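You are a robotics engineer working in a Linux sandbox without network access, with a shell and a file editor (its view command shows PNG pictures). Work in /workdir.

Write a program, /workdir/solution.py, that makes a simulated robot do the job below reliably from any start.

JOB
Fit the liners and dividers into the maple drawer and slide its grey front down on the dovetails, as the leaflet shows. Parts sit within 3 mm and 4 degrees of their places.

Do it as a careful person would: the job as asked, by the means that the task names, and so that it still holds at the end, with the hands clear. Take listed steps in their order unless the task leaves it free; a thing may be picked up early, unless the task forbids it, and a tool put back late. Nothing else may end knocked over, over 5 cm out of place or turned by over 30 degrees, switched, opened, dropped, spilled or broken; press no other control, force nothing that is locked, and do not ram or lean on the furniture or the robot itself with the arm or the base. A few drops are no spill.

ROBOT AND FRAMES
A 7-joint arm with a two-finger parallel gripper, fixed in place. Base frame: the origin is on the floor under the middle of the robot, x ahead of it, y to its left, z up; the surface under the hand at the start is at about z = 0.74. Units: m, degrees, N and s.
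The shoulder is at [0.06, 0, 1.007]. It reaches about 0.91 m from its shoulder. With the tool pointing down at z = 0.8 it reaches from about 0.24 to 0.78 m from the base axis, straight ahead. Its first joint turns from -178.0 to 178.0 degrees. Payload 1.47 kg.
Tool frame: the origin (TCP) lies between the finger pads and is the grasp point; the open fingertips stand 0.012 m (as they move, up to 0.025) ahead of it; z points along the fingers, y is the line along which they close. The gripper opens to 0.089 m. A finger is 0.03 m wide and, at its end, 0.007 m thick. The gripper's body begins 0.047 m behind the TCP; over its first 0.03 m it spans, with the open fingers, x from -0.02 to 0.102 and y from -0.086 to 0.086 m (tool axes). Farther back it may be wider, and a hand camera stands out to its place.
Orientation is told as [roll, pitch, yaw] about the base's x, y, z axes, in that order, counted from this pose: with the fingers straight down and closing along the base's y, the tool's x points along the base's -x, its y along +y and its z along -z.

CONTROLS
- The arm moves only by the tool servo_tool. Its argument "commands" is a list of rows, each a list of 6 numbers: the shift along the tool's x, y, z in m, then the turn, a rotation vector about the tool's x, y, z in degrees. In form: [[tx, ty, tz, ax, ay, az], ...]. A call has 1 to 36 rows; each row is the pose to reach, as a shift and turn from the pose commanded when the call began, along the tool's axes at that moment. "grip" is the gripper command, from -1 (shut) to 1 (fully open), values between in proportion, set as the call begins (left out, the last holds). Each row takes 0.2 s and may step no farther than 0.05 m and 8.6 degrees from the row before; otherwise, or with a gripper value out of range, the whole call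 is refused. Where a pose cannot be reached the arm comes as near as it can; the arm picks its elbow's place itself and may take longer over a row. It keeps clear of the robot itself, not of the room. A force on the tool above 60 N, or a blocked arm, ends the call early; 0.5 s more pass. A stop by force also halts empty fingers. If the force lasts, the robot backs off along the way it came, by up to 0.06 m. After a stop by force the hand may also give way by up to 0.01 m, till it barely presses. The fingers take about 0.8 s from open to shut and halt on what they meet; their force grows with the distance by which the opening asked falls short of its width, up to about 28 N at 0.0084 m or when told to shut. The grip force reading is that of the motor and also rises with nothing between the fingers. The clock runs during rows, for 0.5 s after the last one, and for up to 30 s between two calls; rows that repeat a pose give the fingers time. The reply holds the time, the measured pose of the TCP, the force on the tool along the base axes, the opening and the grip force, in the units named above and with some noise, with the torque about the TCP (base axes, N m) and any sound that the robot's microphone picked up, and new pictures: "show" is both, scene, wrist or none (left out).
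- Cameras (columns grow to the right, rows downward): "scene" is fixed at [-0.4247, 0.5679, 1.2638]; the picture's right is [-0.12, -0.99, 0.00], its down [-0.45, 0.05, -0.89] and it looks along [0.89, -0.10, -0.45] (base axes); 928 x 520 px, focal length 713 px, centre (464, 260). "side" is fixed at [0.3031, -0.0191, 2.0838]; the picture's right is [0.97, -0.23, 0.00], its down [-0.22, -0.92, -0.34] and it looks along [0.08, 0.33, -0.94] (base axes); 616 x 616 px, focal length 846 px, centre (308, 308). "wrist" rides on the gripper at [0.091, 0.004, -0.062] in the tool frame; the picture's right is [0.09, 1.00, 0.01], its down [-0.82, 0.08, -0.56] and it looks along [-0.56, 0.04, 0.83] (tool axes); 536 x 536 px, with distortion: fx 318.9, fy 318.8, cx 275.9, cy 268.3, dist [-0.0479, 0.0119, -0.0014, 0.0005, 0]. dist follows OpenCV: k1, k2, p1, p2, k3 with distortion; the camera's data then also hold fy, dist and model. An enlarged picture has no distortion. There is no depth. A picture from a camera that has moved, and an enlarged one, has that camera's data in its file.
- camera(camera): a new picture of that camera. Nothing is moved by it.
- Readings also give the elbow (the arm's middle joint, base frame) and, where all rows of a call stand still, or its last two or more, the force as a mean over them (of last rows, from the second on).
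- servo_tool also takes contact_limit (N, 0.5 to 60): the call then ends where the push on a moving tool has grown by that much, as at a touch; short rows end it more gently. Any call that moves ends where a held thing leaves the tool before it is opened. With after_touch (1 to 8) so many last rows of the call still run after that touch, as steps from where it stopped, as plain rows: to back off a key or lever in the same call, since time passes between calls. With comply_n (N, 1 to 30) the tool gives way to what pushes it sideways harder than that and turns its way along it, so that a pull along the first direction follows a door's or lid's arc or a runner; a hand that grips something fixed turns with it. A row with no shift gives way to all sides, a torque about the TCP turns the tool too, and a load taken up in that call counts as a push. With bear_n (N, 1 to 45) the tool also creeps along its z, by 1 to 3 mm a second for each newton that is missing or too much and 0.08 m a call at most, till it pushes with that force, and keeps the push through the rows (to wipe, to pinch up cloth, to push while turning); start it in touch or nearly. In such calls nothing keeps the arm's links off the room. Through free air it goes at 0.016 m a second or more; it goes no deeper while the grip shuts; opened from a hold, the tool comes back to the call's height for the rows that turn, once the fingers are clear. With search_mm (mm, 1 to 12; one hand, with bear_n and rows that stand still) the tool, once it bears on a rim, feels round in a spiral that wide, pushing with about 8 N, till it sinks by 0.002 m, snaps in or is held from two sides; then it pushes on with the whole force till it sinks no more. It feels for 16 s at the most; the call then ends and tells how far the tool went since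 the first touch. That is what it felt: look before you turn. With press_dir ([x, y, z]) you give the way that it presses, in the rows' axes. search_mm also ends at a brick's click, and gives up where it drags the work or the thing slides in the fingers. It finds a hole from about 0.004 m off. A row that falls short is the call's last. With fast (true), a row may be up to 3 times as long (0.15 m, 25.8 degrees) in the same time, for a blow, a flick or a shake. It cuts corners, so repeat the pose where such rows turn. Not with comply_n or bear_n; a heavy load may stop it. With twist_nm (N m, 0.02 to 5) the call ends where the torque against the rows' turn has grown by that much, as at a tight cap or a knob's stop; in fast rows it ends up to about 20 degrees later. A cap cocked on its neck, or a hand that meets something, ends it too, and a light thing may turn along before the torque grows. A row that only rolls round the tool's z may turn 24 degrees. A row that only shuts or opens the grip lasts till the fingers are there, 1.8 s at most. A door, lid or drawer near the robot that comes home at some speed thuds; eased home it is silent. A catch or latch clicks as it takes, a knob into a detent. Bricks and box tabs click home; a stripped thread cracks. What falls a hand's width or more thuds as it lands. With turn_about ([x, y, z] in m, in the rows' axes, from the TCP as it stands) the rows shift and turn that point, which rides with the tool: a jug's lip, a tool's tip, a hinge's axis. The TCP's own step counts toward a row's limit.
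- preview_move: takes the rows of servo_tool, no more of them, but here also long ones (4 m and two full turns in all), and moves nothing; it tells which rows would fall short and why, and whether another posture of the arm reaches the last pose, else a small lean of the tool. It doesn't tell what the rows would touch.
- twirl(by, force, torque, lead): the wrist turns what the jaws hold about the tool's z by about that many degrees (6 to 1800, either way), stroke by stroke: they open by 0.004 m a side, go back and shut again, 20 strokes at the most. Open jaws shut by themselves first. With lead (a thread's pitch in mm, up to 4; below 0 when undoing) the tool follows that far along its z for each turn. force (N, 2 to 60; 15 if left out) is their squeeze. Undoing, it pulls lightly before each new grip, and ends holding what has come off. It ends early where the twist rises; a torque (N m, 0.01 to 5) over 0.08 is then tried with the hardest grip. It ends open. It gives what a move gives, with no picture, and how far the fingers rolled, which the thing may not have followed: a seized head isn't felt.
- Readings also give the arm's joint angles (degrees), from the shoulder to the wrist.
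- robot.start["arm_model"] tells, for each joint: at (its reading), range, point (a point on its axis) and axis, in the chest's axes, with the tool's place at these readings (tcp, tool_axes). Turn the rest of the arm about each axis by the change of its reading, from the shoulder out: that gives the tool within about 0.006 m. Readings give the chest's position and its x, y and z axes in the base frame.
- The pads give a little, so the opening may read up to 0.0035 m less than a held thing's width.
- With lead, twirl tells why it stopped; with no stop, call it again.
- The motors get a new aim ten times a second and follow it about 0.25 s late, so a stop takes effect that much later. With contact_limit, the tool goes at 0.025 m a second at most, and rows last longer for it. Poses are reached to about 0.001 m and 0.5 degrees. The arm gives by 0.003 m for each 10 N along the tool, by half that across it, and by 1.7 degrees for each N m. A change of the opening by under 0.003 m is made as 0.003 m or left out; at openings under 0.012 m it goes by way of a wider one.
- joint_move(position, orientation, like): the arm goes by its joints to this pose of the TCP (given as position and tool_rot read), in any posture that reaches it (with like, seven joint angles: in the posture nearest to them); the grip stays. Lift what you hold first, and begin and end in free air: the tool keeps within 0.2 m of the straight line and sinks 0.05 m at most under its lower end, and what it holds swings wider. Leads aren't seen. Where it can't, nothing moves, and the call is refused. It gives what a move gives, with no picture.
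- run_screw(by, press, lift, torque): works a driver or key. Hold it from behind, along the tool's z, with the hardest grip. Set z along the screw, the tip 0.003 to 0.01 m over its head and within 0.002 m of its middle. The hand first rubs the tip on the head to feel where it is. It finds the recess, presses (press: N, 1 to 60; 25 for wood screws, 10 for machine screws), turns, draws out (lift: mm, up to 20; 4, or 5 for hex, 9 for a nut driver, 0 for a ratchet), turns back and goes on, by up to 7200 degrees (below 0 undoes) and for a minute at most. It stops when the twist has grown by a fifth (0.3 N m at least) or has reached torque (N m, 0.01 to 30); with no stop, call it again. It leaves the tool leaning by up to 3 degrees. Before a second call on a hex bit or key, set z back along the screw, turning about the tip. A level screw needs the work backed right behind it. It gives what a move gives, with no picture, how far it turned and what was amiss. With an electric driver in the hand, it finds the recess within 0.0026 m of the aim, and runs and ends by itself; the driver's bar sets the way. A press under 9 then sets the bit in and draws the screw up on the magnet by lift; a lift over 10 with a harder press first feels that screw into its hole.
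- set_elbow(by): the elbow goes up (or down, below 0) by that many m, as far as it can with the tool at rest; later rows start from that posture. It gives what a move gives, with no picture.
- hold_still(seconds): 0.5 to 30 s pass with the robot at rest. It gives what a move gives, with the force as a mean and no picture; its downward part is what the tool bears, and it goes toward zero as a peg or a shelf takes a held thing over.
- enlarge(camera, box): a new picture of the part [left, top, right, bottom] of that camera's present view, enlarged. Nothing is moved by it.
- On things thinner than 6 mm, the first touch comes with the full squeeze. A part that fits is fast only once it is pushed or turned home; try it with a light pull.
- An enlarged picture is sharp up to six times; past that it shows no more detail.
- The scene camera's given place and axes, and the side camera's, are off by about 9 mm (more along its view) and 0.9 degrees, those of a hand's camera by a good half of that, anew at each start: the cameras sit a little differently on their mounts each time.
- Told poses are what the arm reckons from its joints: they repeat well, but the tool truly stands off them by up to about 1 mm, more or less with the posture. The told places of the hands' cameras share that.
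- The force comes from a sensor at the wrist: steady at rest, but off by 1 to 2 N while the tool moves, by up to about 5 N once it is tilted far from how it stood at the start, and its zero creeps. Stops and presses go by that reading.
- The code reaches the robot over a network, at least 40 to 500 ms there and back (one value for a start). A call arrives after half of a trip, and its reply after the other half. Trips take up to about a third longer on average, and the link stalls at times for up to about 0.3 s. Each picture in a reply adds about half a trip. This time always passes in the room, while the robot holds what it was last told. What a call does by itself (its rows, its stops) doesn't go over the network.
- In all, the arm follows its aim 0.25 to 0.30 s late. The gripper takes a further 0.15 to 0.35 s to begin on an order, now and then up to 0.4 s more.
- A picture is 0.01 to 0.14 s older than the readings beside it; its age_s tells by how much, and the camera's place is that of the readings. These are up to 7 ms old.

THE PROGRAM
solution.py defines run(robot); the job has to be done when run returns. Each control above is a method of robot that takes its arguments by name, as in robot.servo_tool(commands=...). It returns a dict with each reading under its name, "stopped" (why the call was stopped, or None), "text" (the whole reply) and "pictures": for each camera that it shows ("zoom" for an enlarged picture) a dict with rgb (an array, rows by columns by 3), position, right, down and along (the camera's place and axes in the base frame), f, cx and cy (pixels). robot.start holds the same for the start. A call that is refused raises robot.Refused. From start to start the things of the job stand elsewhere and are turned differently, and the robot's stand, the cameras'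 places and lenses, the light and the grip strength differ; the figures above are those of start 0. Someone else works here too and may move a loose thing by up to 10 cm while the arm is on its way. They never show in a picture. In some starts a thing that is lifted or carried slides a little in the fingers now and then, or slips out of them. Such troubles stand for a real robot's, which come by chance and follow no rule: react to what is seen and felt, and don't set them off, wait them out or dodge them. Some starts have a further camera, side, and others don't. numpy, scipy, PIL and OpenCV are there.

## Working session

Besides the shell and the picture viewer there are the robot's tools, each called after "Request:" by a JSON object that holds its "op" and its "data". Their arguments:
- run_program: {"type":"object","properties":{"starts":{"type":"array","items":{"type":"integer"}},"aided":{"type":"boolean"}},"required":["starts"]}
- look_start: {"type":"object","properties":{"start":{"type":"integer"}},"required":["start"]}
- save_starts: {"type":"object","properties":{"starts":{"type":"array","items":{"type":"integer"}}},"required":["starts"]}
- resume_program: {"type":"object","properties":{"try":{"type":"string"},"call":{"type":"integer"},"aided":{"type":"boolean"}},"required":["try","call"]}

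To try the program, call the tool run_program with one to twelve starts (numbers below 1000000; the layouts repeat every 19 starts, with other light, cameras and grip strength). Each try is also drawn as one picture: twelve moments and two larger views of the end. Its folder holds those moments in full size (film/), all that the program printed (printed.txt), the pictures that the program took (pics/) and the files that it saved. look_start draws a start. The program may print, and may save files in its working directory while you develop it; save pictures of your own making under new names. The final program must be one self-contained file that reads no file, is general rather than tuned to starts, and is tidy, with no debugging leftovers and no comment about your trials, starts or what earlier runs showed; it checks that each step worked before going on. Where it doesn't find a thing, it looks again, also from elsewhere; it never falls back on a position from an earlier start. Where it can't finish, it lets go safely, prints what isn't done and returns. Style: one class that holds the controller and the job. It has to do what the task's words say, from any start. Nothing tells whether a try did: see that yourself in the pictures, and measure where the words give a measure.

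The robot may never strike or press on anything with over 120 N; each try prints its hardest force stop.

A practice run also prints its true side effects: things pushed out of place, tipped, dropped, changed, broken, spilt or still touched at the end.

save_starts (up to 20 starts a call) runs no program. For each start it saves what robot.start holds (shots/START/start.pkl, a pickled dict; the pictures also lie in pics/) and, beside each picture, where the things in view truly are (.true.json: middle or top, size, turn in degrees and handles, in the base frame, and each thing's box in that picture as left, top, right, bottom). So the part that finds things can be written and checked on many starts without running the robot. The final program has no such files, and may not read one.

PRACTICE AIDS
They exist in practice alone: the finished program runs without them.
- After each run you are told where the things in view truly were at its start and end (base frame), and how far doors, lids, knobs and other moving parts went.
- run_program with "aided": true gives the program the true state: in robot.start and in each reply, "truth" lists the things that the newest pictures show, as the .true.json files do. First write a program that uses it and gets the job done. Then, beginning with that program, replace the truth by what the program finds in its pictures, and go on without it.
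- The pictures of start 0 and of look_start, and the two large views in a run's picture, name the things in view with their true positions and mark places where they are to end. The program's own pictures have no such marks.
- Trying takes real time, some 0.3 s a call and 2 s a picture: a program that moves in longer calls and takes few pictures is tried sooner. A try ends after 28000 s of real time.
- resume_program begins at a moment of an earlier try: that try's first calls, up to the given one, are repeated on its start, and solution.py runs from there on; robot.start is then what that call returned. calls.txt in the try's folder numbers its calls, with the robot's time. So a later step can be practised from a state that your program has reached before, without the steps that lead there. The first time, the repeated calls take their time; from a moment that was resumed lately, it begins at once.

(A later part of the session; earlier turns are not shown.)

View /workdir/pics/scenes_b.png

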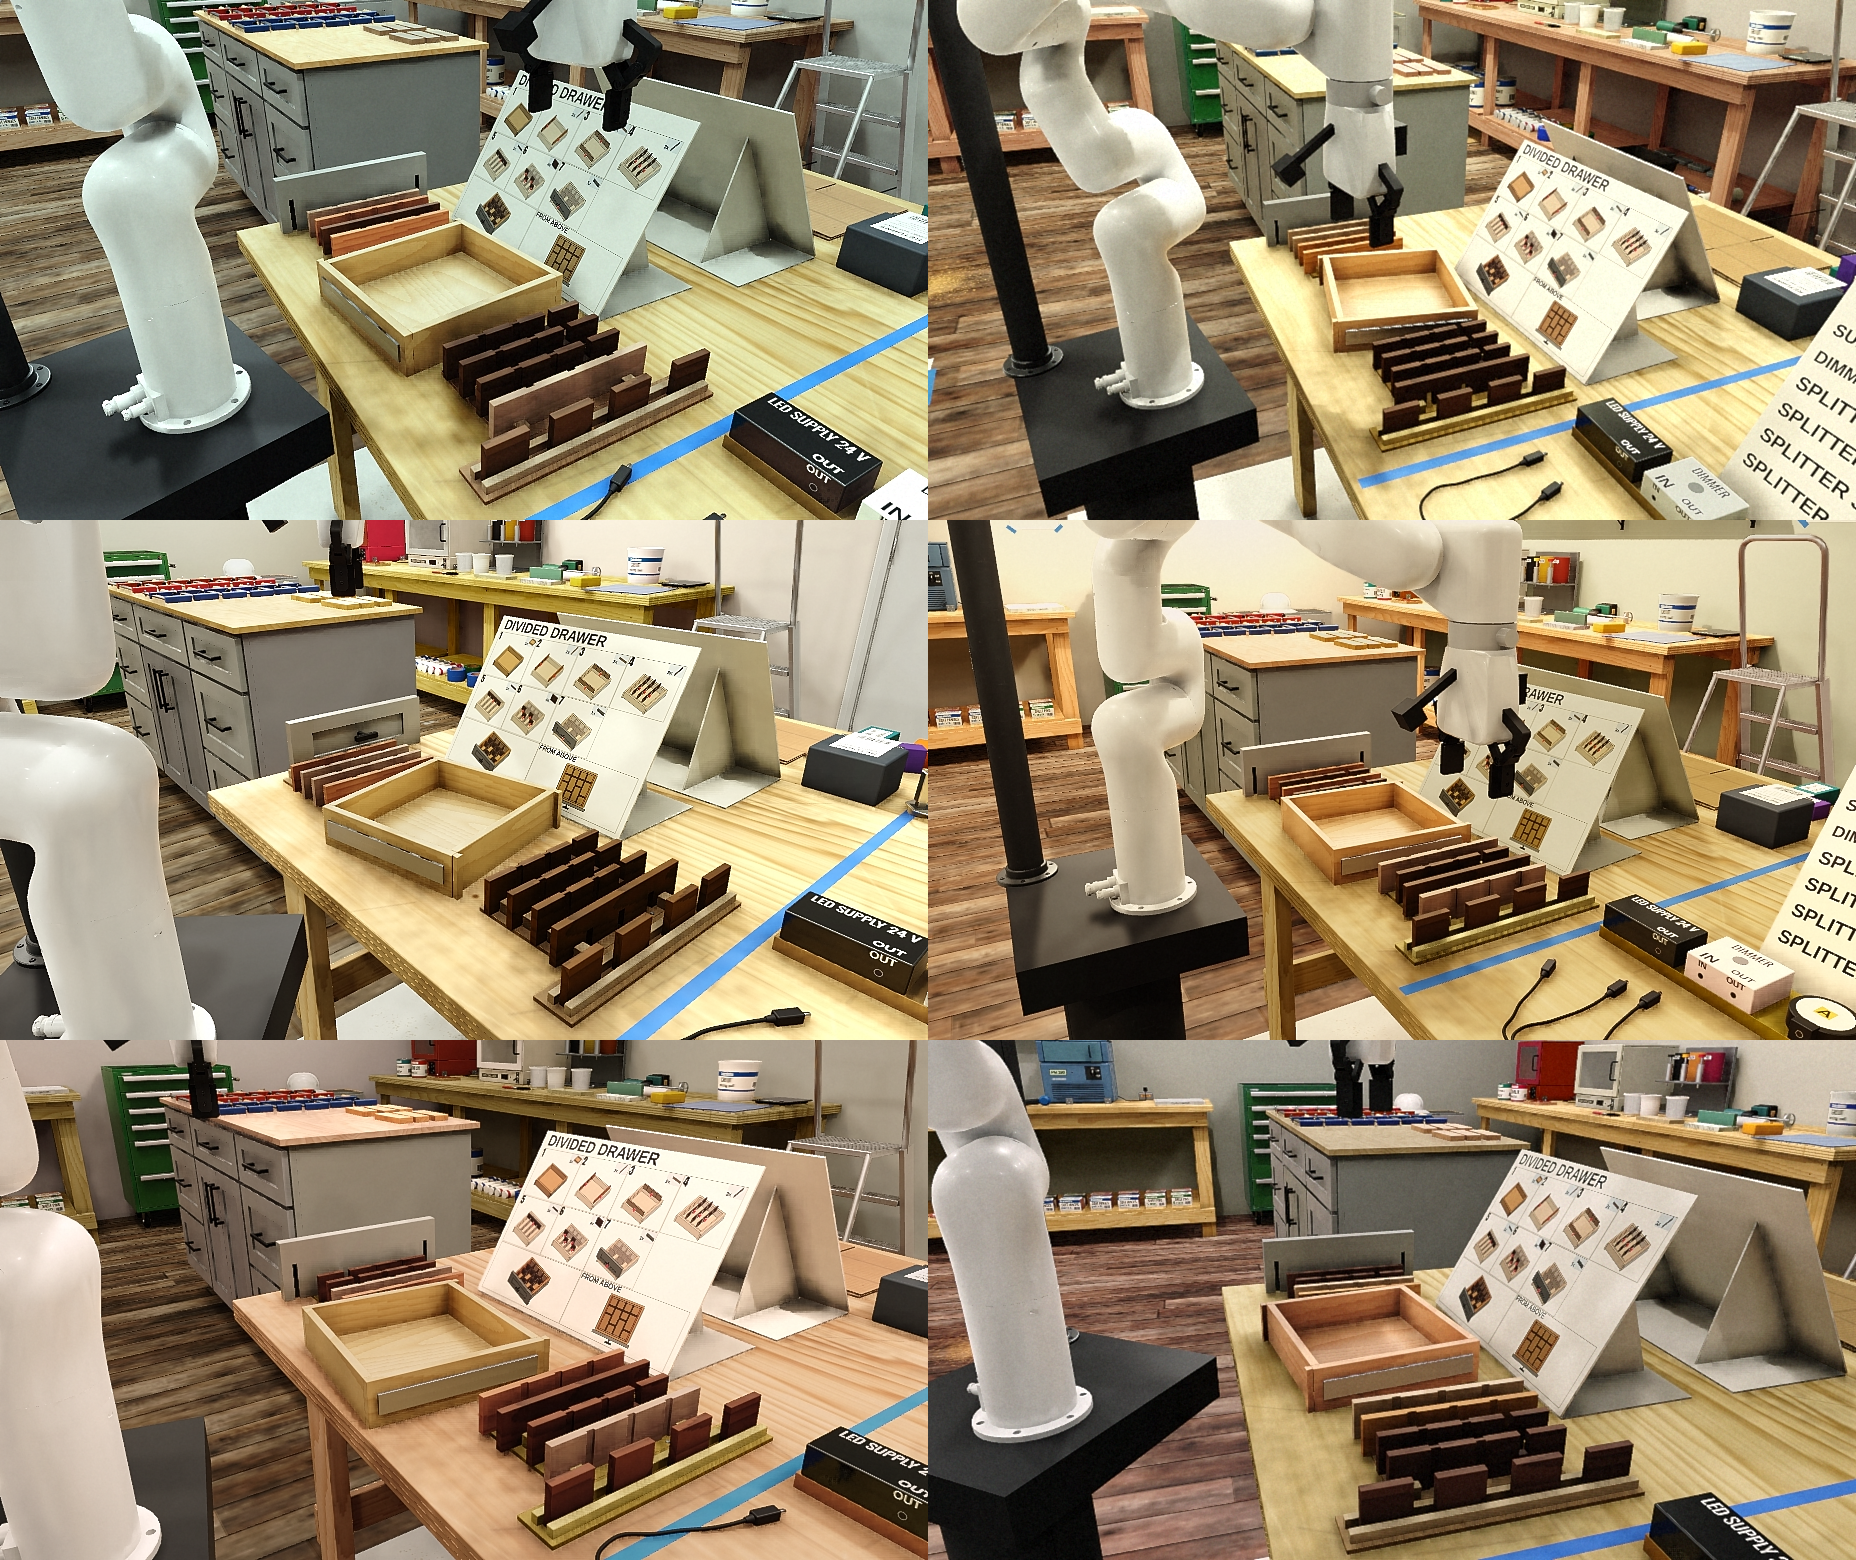

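View /workdir/pics/scenes_c.png

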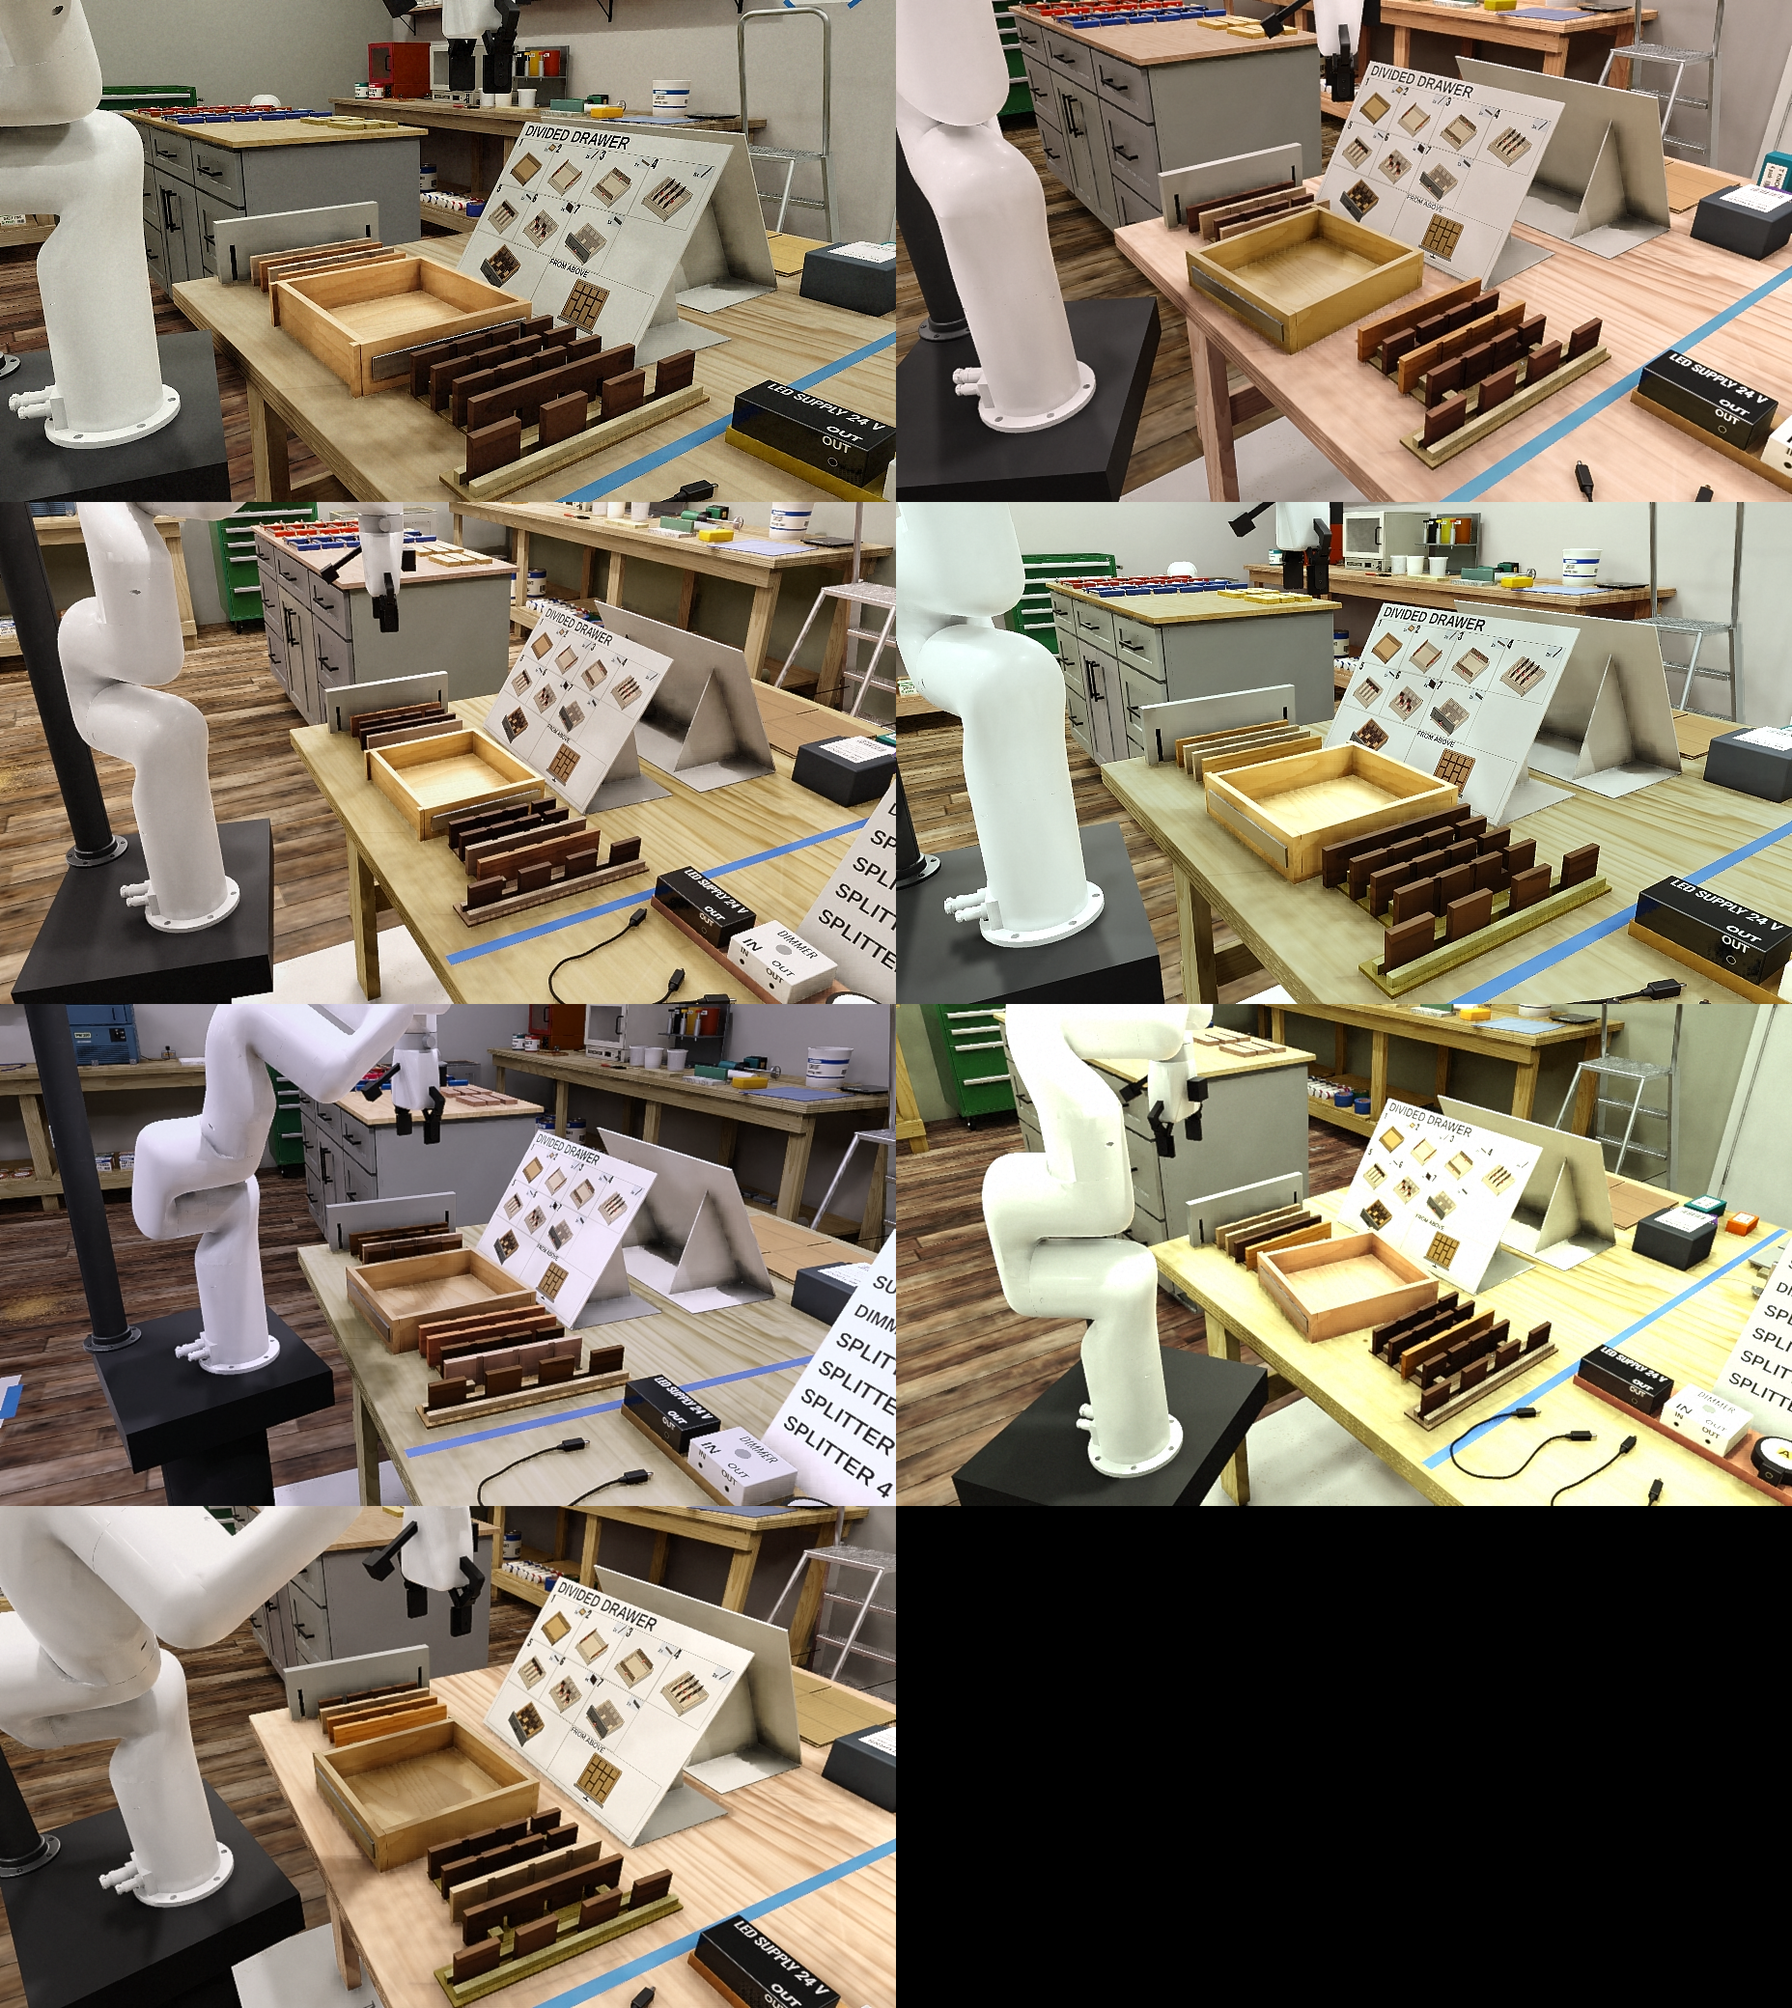

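```bash
mkdir -p /workdir/dev && cd /workdir && cat > dev/base.py <<'EOF'
import numpy as np, pickle
from scipy.spatial.transform import Rotation as Rot
from PIL import Image
R0=np.diag([-1.,1,-1])
def toolR(yaw,tilt=0.):
    return Rot.from_euler('z',yaw,degrees=True).as_matrix()@R0@Rot.from_euler('y',tilt,degrees=True).as_matrix()
class B:
    def __init__(s,robot):
        s.r=robot; s.last=robot.start
        s.p=np.array(robot.start['position']); s.R=Rot.from_euler('xyz',robot.start['tool_rot'],degrees=True).as_matrix()@R0
    def go(s,p,R,grip=None,**k):
        p=np.array(p,float)
        d=s.R.T@(p-s.p); rv=Rot.from_matrix(s.R.T@R).as_rotvec(degrees=True)
        n=int(max(1,np.ceil(np.linalg.norm(d)/0.04),np.ceil(np.linalg.norm(rv)/8)))
        rows=[list(np.r_[d,rv]*(i+1)/n) for i in range(n)]+[list(np.r_[d,rv])]
        if grip is not None:k['grip']=grip
        s.last=s.r.servo_tool(commands=rows,**k)
        s.p=p;s.R=R
        print(s.last['text'])
        return s.last
EOF
cat dev/base.py > solution.py; cat >> solution.py <<'EOF'
def run(robot):
    b=B(robot)
    T=robot.start['truth']
    print(T)
    T=T['things'] if isinstance(T,dict) else T
    g=lambda n:[t for t in T if n in t['name']]
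    robot.enlarge(camera='side',box=[270,10,570,310])
    robot.enlarge(camera='side',box=[295,30,415,150])
    robot.enlarge(camera='side',box=[410,90,540,220])
    robot.enlarge(camera='side',box=[285,90,405,210])
    robot.enlarge(camera='side',box=[380,160,490,270])
    def look(target,yaw,h,tilt=34):
        R=toolR(yaw,tilt)
        cam=np.array([0.091,0.004,-0.062]); al=R@np.array([-0.56,0.04,0.83])
        c=np.array(target)-al*h
        b.go(c-R@cam,R,show='wrist')
    sh=g('shell')[0]['centre']
    look([sh[0],sh[1],0.8],45,0.3)
    look([0.27,0.63,0.8],41,0.22)
    robot.enlarge(camera='wrist',box=[130,80,400,350])
    look([0.6,0.25,0.8],41,0.22)
    robot.enlarge(camera='wrist',box=[130,80,400,350])
    r=robot.enlarge(camera='wrist',box=[0,0,536,536])
    print({k:(v if k!='rgb' else v.shape) for k,v in r['pictures']['zoom'].items()})
EOF
```

```text
(no output)
```

Request:
{"op": "run_program", "data": {"starts": [0], "aided": true}}

```text
start 0: the program ran to its end; ended at 7 s after 11 calls; force stops 0; side effects: none; picture: runs/002_start0/film.png
truly, at the start (base frame, m): open drawer shell middle [0.403, 0.441, 0.772], turned -40.0 degrees; grey drawer front middle [0.19, 0.721, 0.798], turned -139.0 degrees; side liner middle [0.595, 0.251, 0.771], turned -139.0 degrees; end liner middle [0.255, 0.645, 0.771], turned 41.0 degrees; side liner middle [0.307, 0.585, 0.771], turned -139.0 degrees; end liner middle [0.577, 0.29, 0.771], turned -139.0 degrees; long divider middle [0.543, 0.311, 0.771], turned 41.0 degrees; long divider middle [0.229, 0.675, 0.771], turned -139.0 degrees; long divider middle [0.621, 0.221, 0.771], turned -139.0 degrees; cross divider middle [0.281, 0.615, 0.771], turned -139.0 degrees;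 short divider middle [0.558, 0.101, 0.771], turned 41.0 degrees; short divider middle [0.616, 0.152, 0.771], turned 38.0 degrees; short divider middle [0.685, 0.211, 0.771], turned 41.0 degrees; short divider middle [0.749, 0.266, 0.771], turned 41.0 degrees; drawer leaflet middle [0.631, 0.621, 0.873], turned -45.0 degrees; black lead plug middle [0.724, 0.08, 0.746], turned -66.0 degrees
truly, at the end (base frame, m): open drawer shell middle [0.403, 0.441, 0.772], turned -40.0 degrees; grey drawer front middle [0.19, 0.721, 0.798], turned -139.0 degrees; side liner middle [0.595, 0.251, 0.771], turned -139.0 degrees; end liner middle [0.255, 0.645, 0.771], turned 41.0 degrees; side liner middle [0.307, 0.585, 0.771], turned -139.0 degrees; end liner middle [0.577, 0.29, 0.771], turned -139.0 degrees; long divider middle [0.543, 0.311, 0.771], turned 41.0 degrees; long divider middle [0.229, 0.675, 0.771], turned -139.0 degrees; long divider middle [0.621, 0.221, 0.771], turned -139.0 degrees; cross divider middle [0.281, 0.615, 0.771], turned -139.0 degrees; short divider middle [0.558, 0.101, 0.771], turned 41.0 degrees; short divider middle [0.616, 0.152, 0.771], turned 38.0 degrees; short divider middle [0.685, 0.211, 0.771], turned 41.0 degrees; short divider middle [0.749, 0.266, 0.771], turned 41.0 degrees; black lead plug middle [0.724, 0.08, 0.746], turned -66.0 degrees; black lead middle [0.665, 0.01, 0.743]
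op_z': [0.746, 0.796]}, {'name': 'short divider', 'centre': [0.685, 0.211, 0.771], 'size': [0.053, 0.01, 0.049], 'yaw': 41.0, 'tilt': 0, 'foot_top_z': [0.746, 0.796]}, {'name': 'short divider', 'centre': [0.749, 0.266, 0.771], 'size': [0.053, 0.01, 0.049], 'yaw': 41.0, 'tilt': 0, 'foot_top_z': [0.746, 0.796]}, {'name': 'drawer leaflet', 'centre': [0.631, 0.621, 0.873], 'size': [0.42, 0.193, 0.265], 'yaw': -45.0, 'tilt': 0, 'foot_top_z': [0.74, 1.006]}, {'name': 'black lead plug', 'centre': [0.724, 0.08, 0.746], 'size': [0.012, 0.012, 0.046], 'yaw': -66.0, 'tilt': 90, 'foot_top_z': [0.74, 0.752]}]
time: 2.7
position: [0.443, 0.4144, 0.9956]
tool_rot: [-2.7, 25.5, 32.4]
contact_force: [0.0, 1.2, -0.6]
ft_torque: [-0.19, 0.03, 0.06]
opening: 0.0887
grasp_force: 0.0
joint angles: [43.7, 56.5, 7.9, 25.4, -2.3, 123.5, -164.3]
elbow: [0.2519, 0.1941, 1.1251]
out of reach, approached as far as the arm can: row 6 (row 6: the arm is stretched; short by 0.02 m and 6.0 degrees)
joints allow a turn about the tool's z of: [350.0, -10.0]
chest position: [0.0001, -0.0, 1.0071]
chest axes: [[1.0, 0.0, -0.0001], [0.0, 1.0, 0.0], [0.0001, 0.0, 1.0]]
time: 3.6
position: [0.4376, 0.4224, 0.9918]
tool_rot: [-2.9, 25.3, 32.3]
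contact_force: [-0.2, 1.0, -0.5]
ft_torque: [-0.15, -0.02, 0.06]
opening: 0.0887
grasp_force: 0.0
joint angles: [44.8, 58.4, 8.0, 22.6, -2.3, 124.3, -163.2]
elbow: [0.2507, 0.2, 1.116]
out of reach, approached as far as the arm can: row 1 (row 1: the arm is stretched; short by 0.024 m and 0.0 degrees)
joints allow a turn about the tool's z of: [350.0, -10.0]
chest position: [0.0, -0.0, 1.0071]
chest axes: [[1.0, 0.0, 0.0], [0.0, 1.0, 0.0], [0.0, 0.0, 1.0]]
time: 6.7
position: [0.5904, 0.1871, 1.0038]
tool_rot: [-2.8, 25.1, 32.0]
contact_force: [-0.1, 1.0, -0.4]
ft_torque: [-0.14, 0.0, 0.05]
opening: 0.0887
grasp_force: 0.0
joint angles: [6.3, 68.8, 100.2, 29.1, -88.6, 138.5, -175.3]
elbow: [0.323, 0.0807, 1.1211]
out of reach, approached as far as the arm can: row 8 (row 8: joint 7 at its end (1 is at the shoulder); short by 0.029 m and 0.0 degrees)
joints allow a turn about the tool's z of: [360.0, 0.0]
chest position: [0.0, -0.0, 1.0071]
chest axes: [[1.0, -0.0001, 0.0], [0.0001, 1.0, 0.0], [0.0, 0.0, 1.0]]
{'position': array([0.5396, 0.1639, 1.0989]), 'right': array([-0.6156,  0.7879, -0.016 ]), 'down': array([0.777 , 0.6102, 0.1546]), 'along': array([ 0.1316,  0.0827, -0.9878]), 'f': 303.4, 'cx': 276.4, 'cy': 266.8, 'age_s': 0.02, 'rgb': (536, 536, 3)}
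```

```bash
cd /workdir; ls runs runs/002_start0 runs/002_start0/*/; cat runs/002_start0/calls.txt; cat > dev/mont.py <<'EOF'
import sys
from PIL import Image
def mont(files,out,cols=3,size=None):
    ims=[Image.open(f).convert('RGB') if isinstance(f,str) else Image.fromarray(f).convert('RGB') for f in files]
    if size: ims=[i.resize((size,int(size*i.size[1]/i.size[0])),Image.LANCZOS) for i in ims]
    w=max(i.size[0] for i in ims);h=max(i.size[1] for i in ims)
    W=Image.new('RGB',(w*min(cols,len(ims)),h*((len(ims)+cols-1)//cols)))
    for k,im in enumerate(ims): W.paste(im,((k%cols)*w,(k//cols)*h))
    W.save(out)
if __name__=='__main__':
    mont(sys.argv[4:],sys.argv[1],int(sys.argv[2]),int(sys.argv[3]) or None)
EOF
python3 dev/mont.py pics/m.png 2 0 $(ls runs/002_start0/pics/*zoom*.png | sed -n 2,5p)
```

```text
runs:
002_start0

runs/002_start0:
calls.txt
film
film.png
pics
printed.txt
solution.py

runs/002_start0/film/:
00_0s.png
01_0s.png
02_0s.png
03_7s.png
04_7s.png
05_7s.png
06_7s.png
07_7s.png
08_7s.png
09_7s.png
10_7s.png
11_7s.png

runs/002_start0/pics/:
000_scene.json
000_scene.png
000_side.json
000_side.png
000_wrist.json
000_wrist.png
001_zoom.json
001_zoom.png
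002_zoom.json
002_zoom.png
003_zoom.json
003_zoom.png
004_zoom.json
004_zoom.png
005_zoom.json
005_zoom.png
006_wrist.json
006_wrist.png
007_wrist.json
007_wrist.png
008_zoom.json
008_zoom.png
009_wrist.json
009_wrist.png
011_zoom.json
011_zoom.png
012_zoom.json
012_zoom.png
1 0.1 s enlarge
2 0.2 s enlarge
3 0.4 s enlarge
4 0.6 s enlarge
5 0.8 s enlarge
6 2.7 s servo_tool
7 3.6 s servo_tool
8 3.7 s enlarge
9 6.7 s servo_tool
10 6.9 s enlarge
11 7.0 s enlarge
```

View /workdir/pics/m.png

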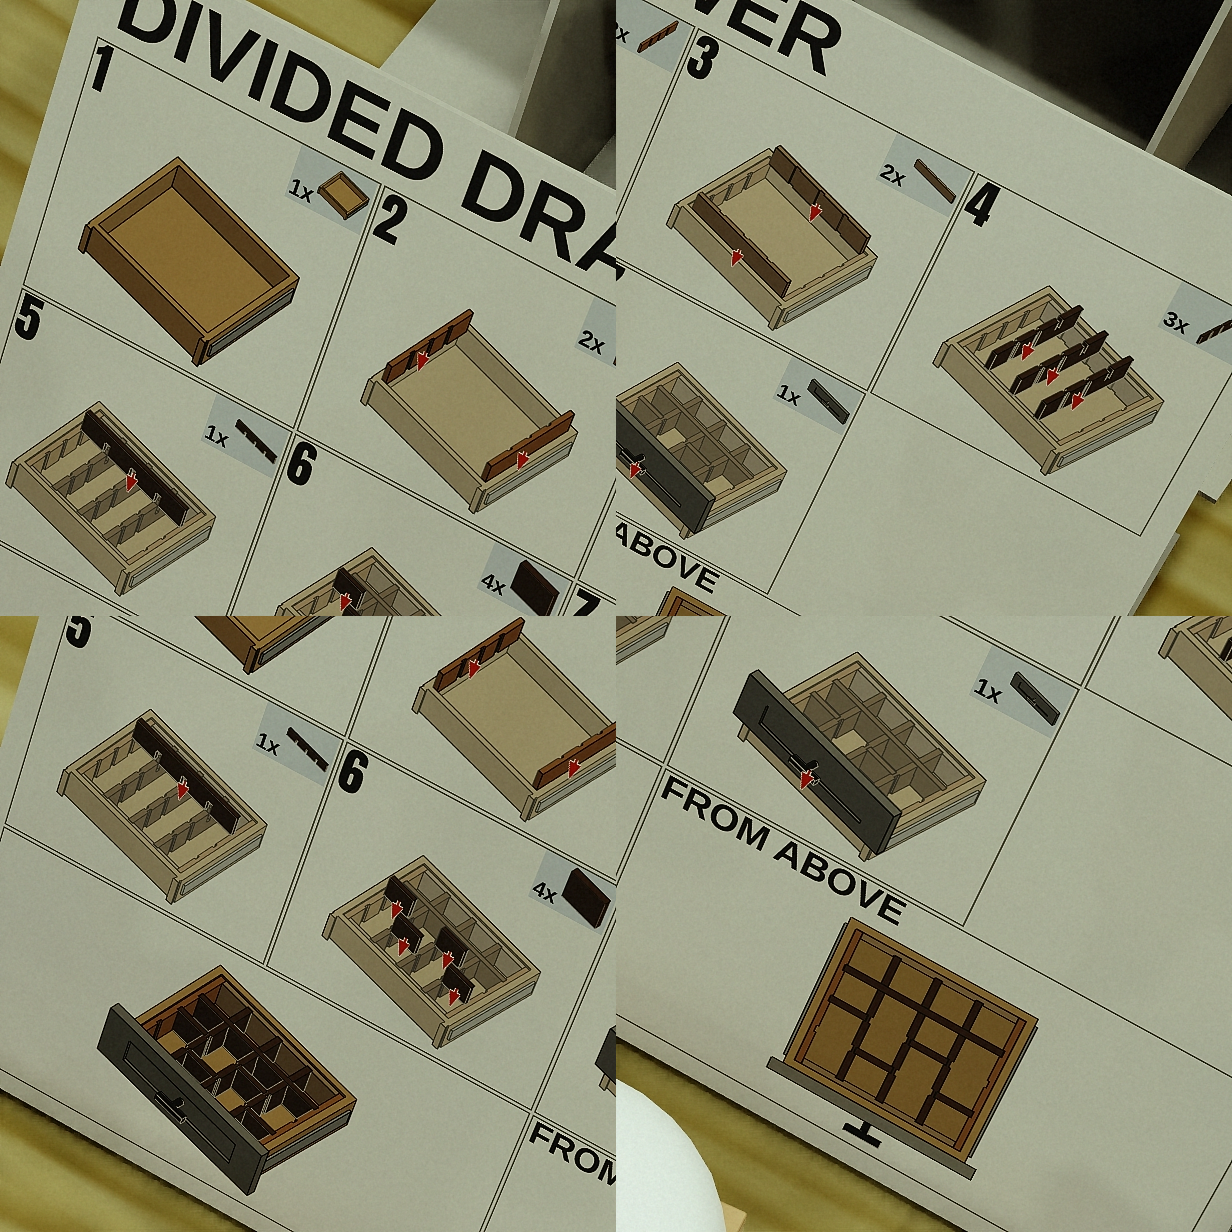

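```bash
cd /workdir && python3 dev/mont.py pics/m.png 2 0 runs/002_start0/pics/{006_wrist,009_wrist,011_zoom,012_zoom}.png; cat runs/002_start0/pics/{009_wrist,011_zoom,012_zoom}.json
```

```text
{"position": [0.5397, 0.1637, 1.0989], "right": [-0.6151, 0.7883, -0.0155], "down": [0.7775, 0.6097, 0.1546], "along": [0.1313, 0.083, -0.9878], "f": 318.9, "cx": 275.9, "cy": 268.3, "fy": 318.8, "dist": [-0.0479, 0.0119, -0.0014, 0.0005, 0], "model": "radial", "age_s": 0.043}{"position": [0.5396, 0.1639, 1.0989], "right": [-0.6154, 0.788, -0.0159], "down": [0.7772, 0.61, 0.1545], "along": [0.1314, 0.0828, -0.9878], "f": 619.7, "cx": 290.2, "cy": 374.2, "age_s": 0.026}{"position": [0.5396, 0.1639, 1.0989], "right": [-0.6156, 0.7879, -0.016], "down": [0.777, 0.6102, 0.1546], "along": [0.1316, 0.0827, -0.9878], "f": 303.4, "cx": 276.4, "cy": 266.8, "age_s": 0.02}
```

View /workdir/pics/m.png

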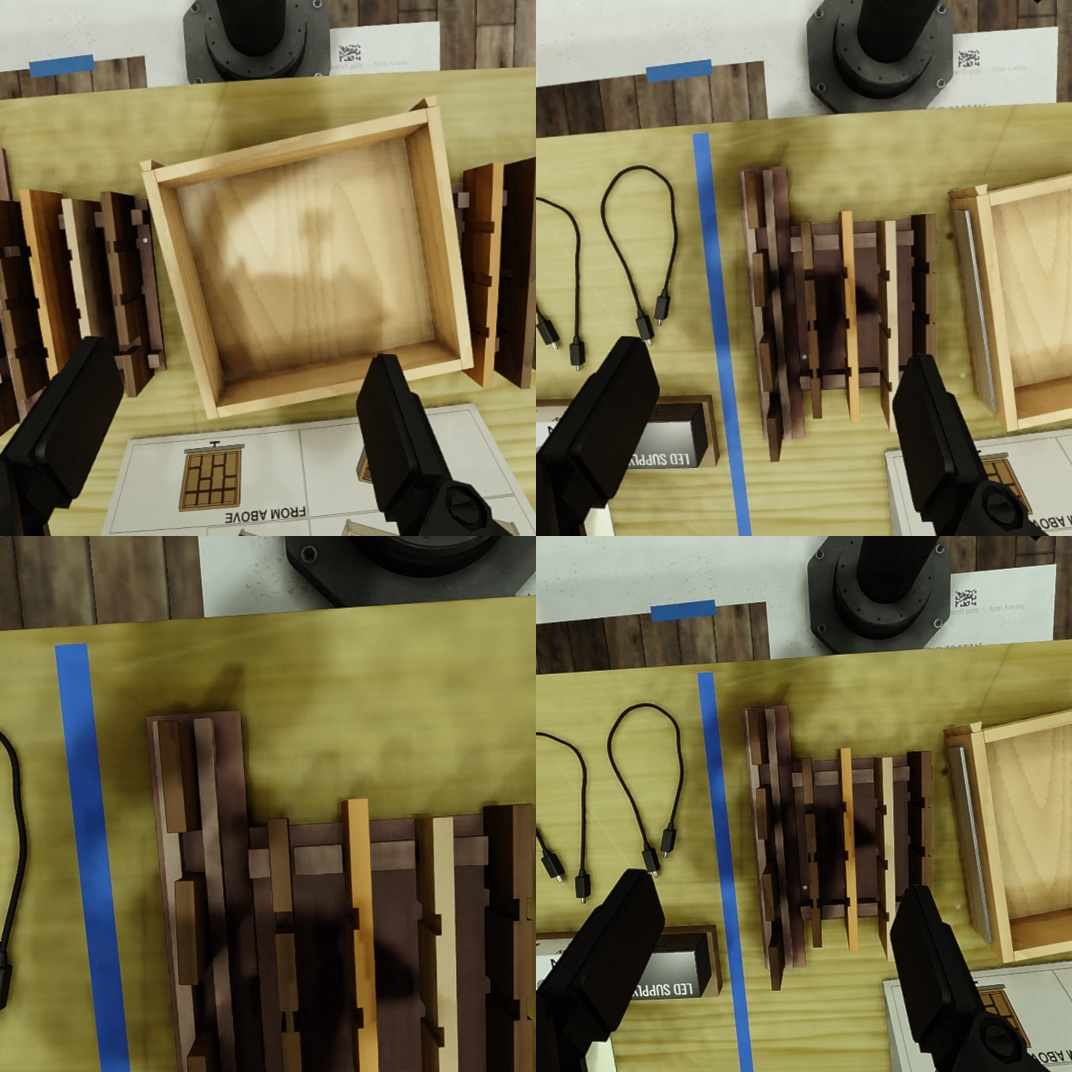

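Request:
{"op": "save_starts", "data": {"starts": [19,20,21,22,23,24,25,26,27,28,29,30,31,32,33,34,35,36,37,38]}}

```text
shots/19: start.pkl, pics/000_scene.true.json, pics/000_wrist.true.json, pics/000_side.true.json
shots/20: start.pkl, pics/000_scene.true.json, pics/000_wrist.true.json, pics/000_side.true.json
shots/21: start.pkl, pics/000_scene.true.json, pics/000_wrist.true.json, pics/000_side.true.json
shots/22: start.pkl, pics/000_scene.true.json, pics/000_wrist.true.json, pics/000_side.true.json
shots/23: start.pkl, pics/000_scene.true.json, pics/000_wrist.true.json, pics/000_side.true.json
shots/24: start.pkl, pics/000_scene.true.json, pics/000_wrist.true.json, pics/000_side.true.json
shots/25: start.pkl, pics/000_scene.true.json, pics/000_wrist.true.json, pics/000_side.true.json
shots/26: start.pkl, pics/000_scene.true.json, pics/000_wrist.true.json, pics/000_side.true.json
shots/27: start.pkl, pics/000_scene.true.json, pics/000_wrist.true.json, pics/000_side.true.json
shots/28: start.pkl, pics/000_scene.true.json, pics/000_wrist.true.json, pics/000_side.true.json
shots/29: start.pkl, pics/000_scene.true.json, pics/000_wrist.true.json, pics/000_side.true.json
shots/30: start.pkl, pics/000_scene.true.json, pics/000_wrist.true.json, pics/000_side.true.json
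shots/31: start.pkl, pics/000_scene.true.json, pics/000_wrist.true.json, pics/000_side.true.json
shots/32: start.pkl, pics/000_scene.true.json, pics/000_wrist.true.json, pics/000_side.true.json
shots/33: start.pkl, pics/000_scene.true.json, pics/000_wrist.true.json, pics/000_side.true.json
shots/34: start.pkl, pics/000_scene.true.json, pics/000_wrist.true.json, pics/000_side.true.json
shots/35: start.pkl, pics/000_scene.true.json, pics/000_wrist.true.json, pics/000_side.true.json
shots/36: start.pkl, pics/000_scene.true.json, pics/000_wrist.true.json, pics/000_side.true.json
shots/37: start.pkl, pics/000_scene.true.json, pics/000_wrist.true.json, pics/000_side.true.json
shots/38: start.pkl, pics/000_scene.true.json, pics/000_wrist.true.json, pics/000_side.true.json
```

```bash
cd /workdir && cat > dev/util.py <<'EOF'
import pickle,json,numpy as np,glob,os
def things(i):
    th={}
    for f in glob.glob(f'/workdir/shots/{i}/pics/000_*.true.json'):
        for t in json.load(open(f))['things']:
            th[(t['name'],tuple(t['centre']))]=t
    return list(th.values())
def start(i): return pickle.load(open(f'/workdir/shots/{i}/start.pkl','rb'))
EOF
python3 -c "
import sys; sys.path.insert(0,'dev')
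from util import *
np.set_printoptions(precision=3,suppress=True,linewidth=200)
for i in list(range(23))+[27,38]:
    d=start(i);T=things(i)
    w=d['pictures']['wrist']
    sh=[t for t in T if 'shell' in t['name']][0]
    sd=[t for t in T if 'short' in t['name']]
    lg=[t for t in T if 'liner' in t['name'] or 'long' in t['name'] or 'cross' in t['name']]
    a=np.angle(np.mean([np.exp(2j*np.radians(t['yaw'])) for t in lg]))/2
    o=np.mean([t['centre'] for t in lg],0)
    R=np.array([[np.cos(a),np.sin(a)],[-np.sin(a),np.cos(a)]])
    s=''
    for t in sorted(T,key=lambda t:(R@(np.array(t['centre'])-o)[:2])[1]):
        if 'lead' in t['name']: continue
        q=R@(np.array(t['centre'])-o)[:2]*1000
        n=t['name'].split(); n={'open':'SH','grey':'F','drawer':'LF','short':'s','side':'S','end':'E','long':'L','cross':'X'}[n[0]]
        s+=f\" {n}({q[0]:.0f},{q[1]:.0f},{(t['yaw']-np.degrees(a)+90)%360-90:.0f})\"
    print(i,len(d['pictures']),round(np.degrees(a)),(R@-o[:2]).round(2),s)
for i in range(0,39,3):
    d=start(i);w=d['pictures']['wrist']
    print(i,list(d['pictures']),w['position']-d['position'],w['along'],w['right'],w['f'],w['rgb'].shape,w['cx'],w['cy'])
"
```

```text
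0 3 41 [-0.62 -0.06]  s(124,-350,0) s(39,-350,0) s(-129,-349,0) s(-52,-349,-3) L(-2,-300,180) S(-2,-260,180) E(10,-219,180) L(-2,-181,0) LF(267,-5,-86) SH(-23,9,-81) S(-1,181,180) X(-1,220,180) E(-1,260,0) L(-0,300,180) F(0,360,180)
1 3 37 [-0.53 -0.04]  s(-38,-344,0) s(-117,-344,0) s(41,-344,0) s(119,-343,0) L(1,-297,0) L(1,-261,0) L(1,-223,0) X(0,-187,0) SH(-10,5,262) LF(262,13,264) S(-1,186,0) S(-1,224,0) E(-1,260,0) E(-0,297,0) F(-1,354,180)
2 3 12 [-0.43 -0.09]  s(119,-345,0) s(-41,-345,0) s(39,-345,0) s(-121,-345,0) X(-1,-297,0) L(-1,-261,0) L(-1,-223,0) L(-1,-185,0) SH(-38,5,5) S(1,185,0) E(1,223,0) E(1,260,0) S(2,298,0) F(2,356,180)
3 3 15 [-0.51 -0.15]  s(41,-347,-0) s(-122,-347,-0) s(-41,-347,-0) s(118,-347,2) E(-0,-299,180) X(-0,-260,180) L(-0,-222,-0) E(-0,-184,180) SH(-38,20,84) L(-0,184,180) L(-0,222,180) S(1,260,180) S(1,299,-0) F(-0,358,180)
4 3 56 [-0.62  0.03]  s(-119,-347,0) s(-38,-346,0) s(43,-346,0) s(125,-345,0) X(2,-299,0) L(2,-260,0) L(2,-222,0) L(1,-184,0) SH(-24,6,-85) S(-2,183,0) S(-1,222,0) E(-2,261,0) E(-2,299,0) F(4,357,181)
5 3 8 [-0.46  0.02]  s(111,-345,-1) s(38,-345,0) s(-41,-344,0) s(-120,-344,0) X(-2,-298,0) L(-2,-260,0) L(-2,-223,0) L(-1,-186,0) SH(-46,-5,268) LF(250,31,-87) S(1,186,0) S(2,223,0) E(2,260,0) E(2,298,0) F(2,355,180)
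6 3 -11 [-0.43 -0.06]  s(133,-348,-2) s(39,-348,0) s(-44,-347,0) s(-125,-346,0) E(-2,-299,0) L(-1,-260,0) L(-2,-221,0) L(-1,-183,0) SH(-19,-12,185) S(1,183,0) X(2,221,180) S(1,260,180) E(2,299,0) F(3,359,180)
7 3 -9 [-0.47 -0.09]  s(114,-347,-1) s(39,-346,0) s(-42,-346,0) s(-123,-345,0) X(-1,-299,0) L(-1,-260,0) L(-1,-222,0) L(-1,-184,0) SH(5,-8,258) S(1,184,0) S(1,222,0) E(1,261,0) E(2,298,0) F(1,357,180)
8 3 38 [-0.52 -0.1 ]  s(120,-346,0) s(-41,-346,0) s(48,-346,0) s(-121,-345,0) X(-1,-298,0) L(-1,-260,0) L(-0,-223,0) L(-1,-184,0) SH(-2,12,12) LF(274,38,268) S(0,184,0) E(1,222,0) E(0,261,0) S(1,298,0) F(80,374,0)
9 3 0 [-0.47 -0.02]  s(-124,-349,0) s(-40,-349,0) s(43,-349,0) s(127,-349,0) E(1,-300,180) X(1,-260,180) L(1,-221,0) E(0,-181,0) SH(-22,11,87) L(-1,181,0) S(-1,221,0) L(-1,260,0) S(-1,300,0) F(-1,360,180)
10 3 13 [-0.56 -0.13]  s(-121,-348,0) s(44,-347,0) s(-42,-347,-1) s(126,-346,0) E(1,-299,180) L(1,-260,0) X(1,-221,0) S(0,-183,180) SH(-68,21,85) S(-1,183,0) E(-1,222,0) L(-1,261,180) L(-1,299,180) F(-2,358,180)
11 3 37 [-0.5  -0.01]  s(-36,-344,0) s(-108,-344,0) s(42,-343,0) s(121,-343,0) L(2,-297,0) L(2,-261,0) S(2,-224,180) E(2,-186,180) LF(239,4,-89) SH(-38,27,-83) S(-2,187,0) E(-2,223,180) L(-2,261,0) X(-2,297,180) F(-3,354,180)
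12 3 14 [-0.44 -0.03]  s(-125,-350,0) s(-40,-350,0) s(44,-349,0) s(129,-349,0) X(1,-299,0) L(1,-260,0) L(1,-220,0) L(1,-181,0) LF(263,-69,265) SH(-22,-9,269) S(-1,180,0) E(-1,221,180) S(-1,260,180) E(-1,300,0) F(-1,361,180)
13 3 31 [-0.5   0.02]  s(-41,-348,0) s(124,-348,0) s(-123,-347,0) s(42,-347,0) L(0,-299,0) S(0,-260,180) L(0,-222,180) S(0,-183,0) SH(-51,24,186) LF(236,60,-86) E(1,183,0) L(0,221,0) E(0,260,180) X(-2,300,180) F(8,359,180)
14 3 12 [-0.54 -0.15]  s(-117,-345,0) s(-37,-345,0) s(42,-344,0) s(121,-344,0) S(1,-298,0) E(1,-261,0) L(1,-223,0) L(1,-186,0) SH(-13,-11,-88) LF(263,20,267) E(-1,186,0) X(-1,223,0) L(-1,260,0) S(-1,298,0) F(-2,355,180)
15 3 9 [-0.45 -0.03]  s(-123,-350,0) s(-47,-350,0) s(45,-348,0) s(128,-348,0) L(2,-300,0) L(2,-260,0) L(1,-221,0) X(1,-181,0) SH(-4,-19,181) LF(256,38,-86) S(-1,182,0) E(-2,220,0) E(-2,260,0) S(-2,299,0) F(-2,360,180)
16 3 -13 [-0.44 -0.09]  s(124,-349,0) s(40,-349,0) s(-44,-349,0) s(-129,-348,0) E(-3,-300,180) L(-3,-260,0) S(-2,-221,0) S(-1,-180,0) SH(-26,-21,184) LF(253,22,-90) L(-1,181,180) E(8,219,180) L(1,260,0) X(1,299,180) F(1,361,180)
17 3 58 [-0.52 -0.07]  s(118,-346,0) s(38,-346,0) s(-43,-346,0) s(-127,-345,-2) L(-3,-298,180) S(-2,-260,0) L(-2,-222,0) L(-2,-184,0) SH(-5,1,168) S(1,184,0) X(2,222,180) E(2,260,0) E(2,298,0) F(3,356,180)
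18 3 -12 [-0.44 -0.03]  s(-120,-348,0) s(-46,-348,1) s(44,-347,0) s(119,-346,-2) X(2,-299,0) E(2,-260,180) L(2,-222,0) L(1,-183,0) LF(275,-38,-90) SH(-29,-8,184) S(-1,183,0) S(-2,222,0) E(-2,260,0) L(-2,299,180) F(-2,358,180)
19 3 41 [-0.62 -0.06]  s(124,-350,0) s(39,-350,0) s(-129,-349,0) s(-52,-349,-3) L(-2,-300,180) S(-2,-260,180) E(10,-219,180) L(-2,-181,0) SH(-23,9,-81) S(-1,181,180) X(-1,220,180) E(-1,260,0) L(-0,300,180) F(0,360,180)
20 3 37 [-0.53 -0.04]  s(-38,-344,0) s(-117,-344,0) s(41,-344,0) s(119,-343,0) L(1,-297,0) L(1,-261,0) L(1,-223,0) X(0,-187,0) SH(-10,5,262) S(-1,186,0) S(-1,224,0) E(-1,260,0) E(-0,297,0) F(-1,354,180)
21 3 12 [-0.43 -0.09]  s(119,-345,0) s(-41,-345,0) s(39,-345,0) s(-121,-345,0) X(-1,-297,0) L(-1,-261,0) L(-1,-223,0) L(-1,-185,0) SH(-38,5,5) S(1,185,0) E(1,223,0) E(1,260,0) S(2,298,0) F(2,356,180)
22 3 15 [-0.51 -0.15]  s(41,-347,-0) s(-122,-347,-0) s(-41,-347,-0) s(118,-347,2) E(-0,-299,180) X(-0,-260,180) L(-0,-222,-0) E(-0,-184,180) SH(-38,20,84) L(-0,184,180) L(-0,222,180) S(1,260,180) S(1,299,-0) F(-0,358,180)
27 3 38 [-0.52 -0.1 ]  s(120,-346,0) s(-41,-346,0) s(48,-346,0) s(-121,-345,0) X(-1,-298,0) L(-1,-260,0) L(-0,-223,0) L(-1,-184,0) SH(-2,12,12) LF(274,38,268) S(0,184,0) E(1,222,0) E(0,261,0) S(1,298,0) F(80,374,0)
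38 3 41 [-0.62 -0.06]  s(124,-350,0) s(39,-350,0) s(-129,-349,0) s(-52,-349,-3) L(-2,-300,180) S(-2,-260,180) E(10,-219,180) L(-2,-181,0) SH(-23,9,-81) S(-1,181,180) X(-1,220,180) E(-1,260,0) L(-0,300,180) F(0,360,180)
0 ['scene', 'wrist', 'side'] [-0.091  0.004  0.062] [ 0.559  0.041 -0.828] [-0.087  0.996 -0.009] 318.9 (536, 536, 3) 275.9 268.3
3 ['scene', 'wrist', 'side'] [-0.089 -0.002  0.059] [ 0.585 -0.037 -0.81 ] [0.102 0.994 0.028] 268.8 (536, 536, 3) 261.3 281.5
6 ['scene', 'wrist', 'side'] [-0.091  0.002  0.061] [ 0.585 -0.011 -0.811] [-0.045  0.998 -0.046] 282.1 (536, 536, 3) 267.6 276.8
9 ['scene', 'wrist', 'side'] [-0.088 -0.     0.061] [ 0.479 -0.06  -0.876] [ 0.106  0.994 -0.009] 302.6 (536, 536, 3) 268.9 251.9
12 ['scene', 'wrist', 'side'] [-0.089 -0.006  0.059] [ 0.449  0.029 -0.893] [-0.043  0.999  0.01 ] 305.9 (536, 536, 3) 257.4 279.2
15 ['scene', 'wrist', 'side'] [-0.087  0.     0.061] [ 0.537 -0.007 -0.844] [-0.059  0.997 -0.045] 288.6 (536, 536, 3) 258.5 277.4
18 ['scene', 'wrist', 'side'] [-0.085 -0.005  0.063] [ 0.581  0.051 -0.812] [-0.077  0.997  0.007] 270.6 (536, 536, 3) 264.0 251.9
21 ['scene', 'wrist', 'side'] [-0.091  0.001  0.059] [ 0.482 -0.016 -0.876] [ 0.032  1.    -0.001] 281.5 (536, 536, 3) 260.7 282.9
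24 ['scene', 'wrist', 'side'] [-0.094  0.003  0.062] [ 0.54  -0.038 -0.841] [-0.058  0.995 -0.082] 290.4 (536, 536, 3) 265.6 268.1
27 ['scene', 'wrist', 'side'] [-0.083 -0.001  0.059] [ 0.552  0.028 -0.834] [0.048 0.997 0.065] 292.2 (536, 536, 3) 264.5 266.0
30 ['scene', 'wrist', 'side'] [-0.092 -0.005  0.062] [ 0.579 -0.021 -0.815] [-0.024  0.999 -0.042] 298.7 (536, 536, 3) 261.9 269.2
33 ['scene', 'wrist', 'side'] [-0.09   0.005  0.059] [ 0.547 -0.017 -0.837] [-0.008  1.    -0.025] 311.1 (536, 536, 3) 269.8 260.1
36 ['scene', 'wrist', 'side'] [-0.09  -0.004  0.062] [ 0.582 -0.056 -0.811] [ 0.081  0.997 -0.011] 294.0 (536, 536, 3) 253.9 262.5
```

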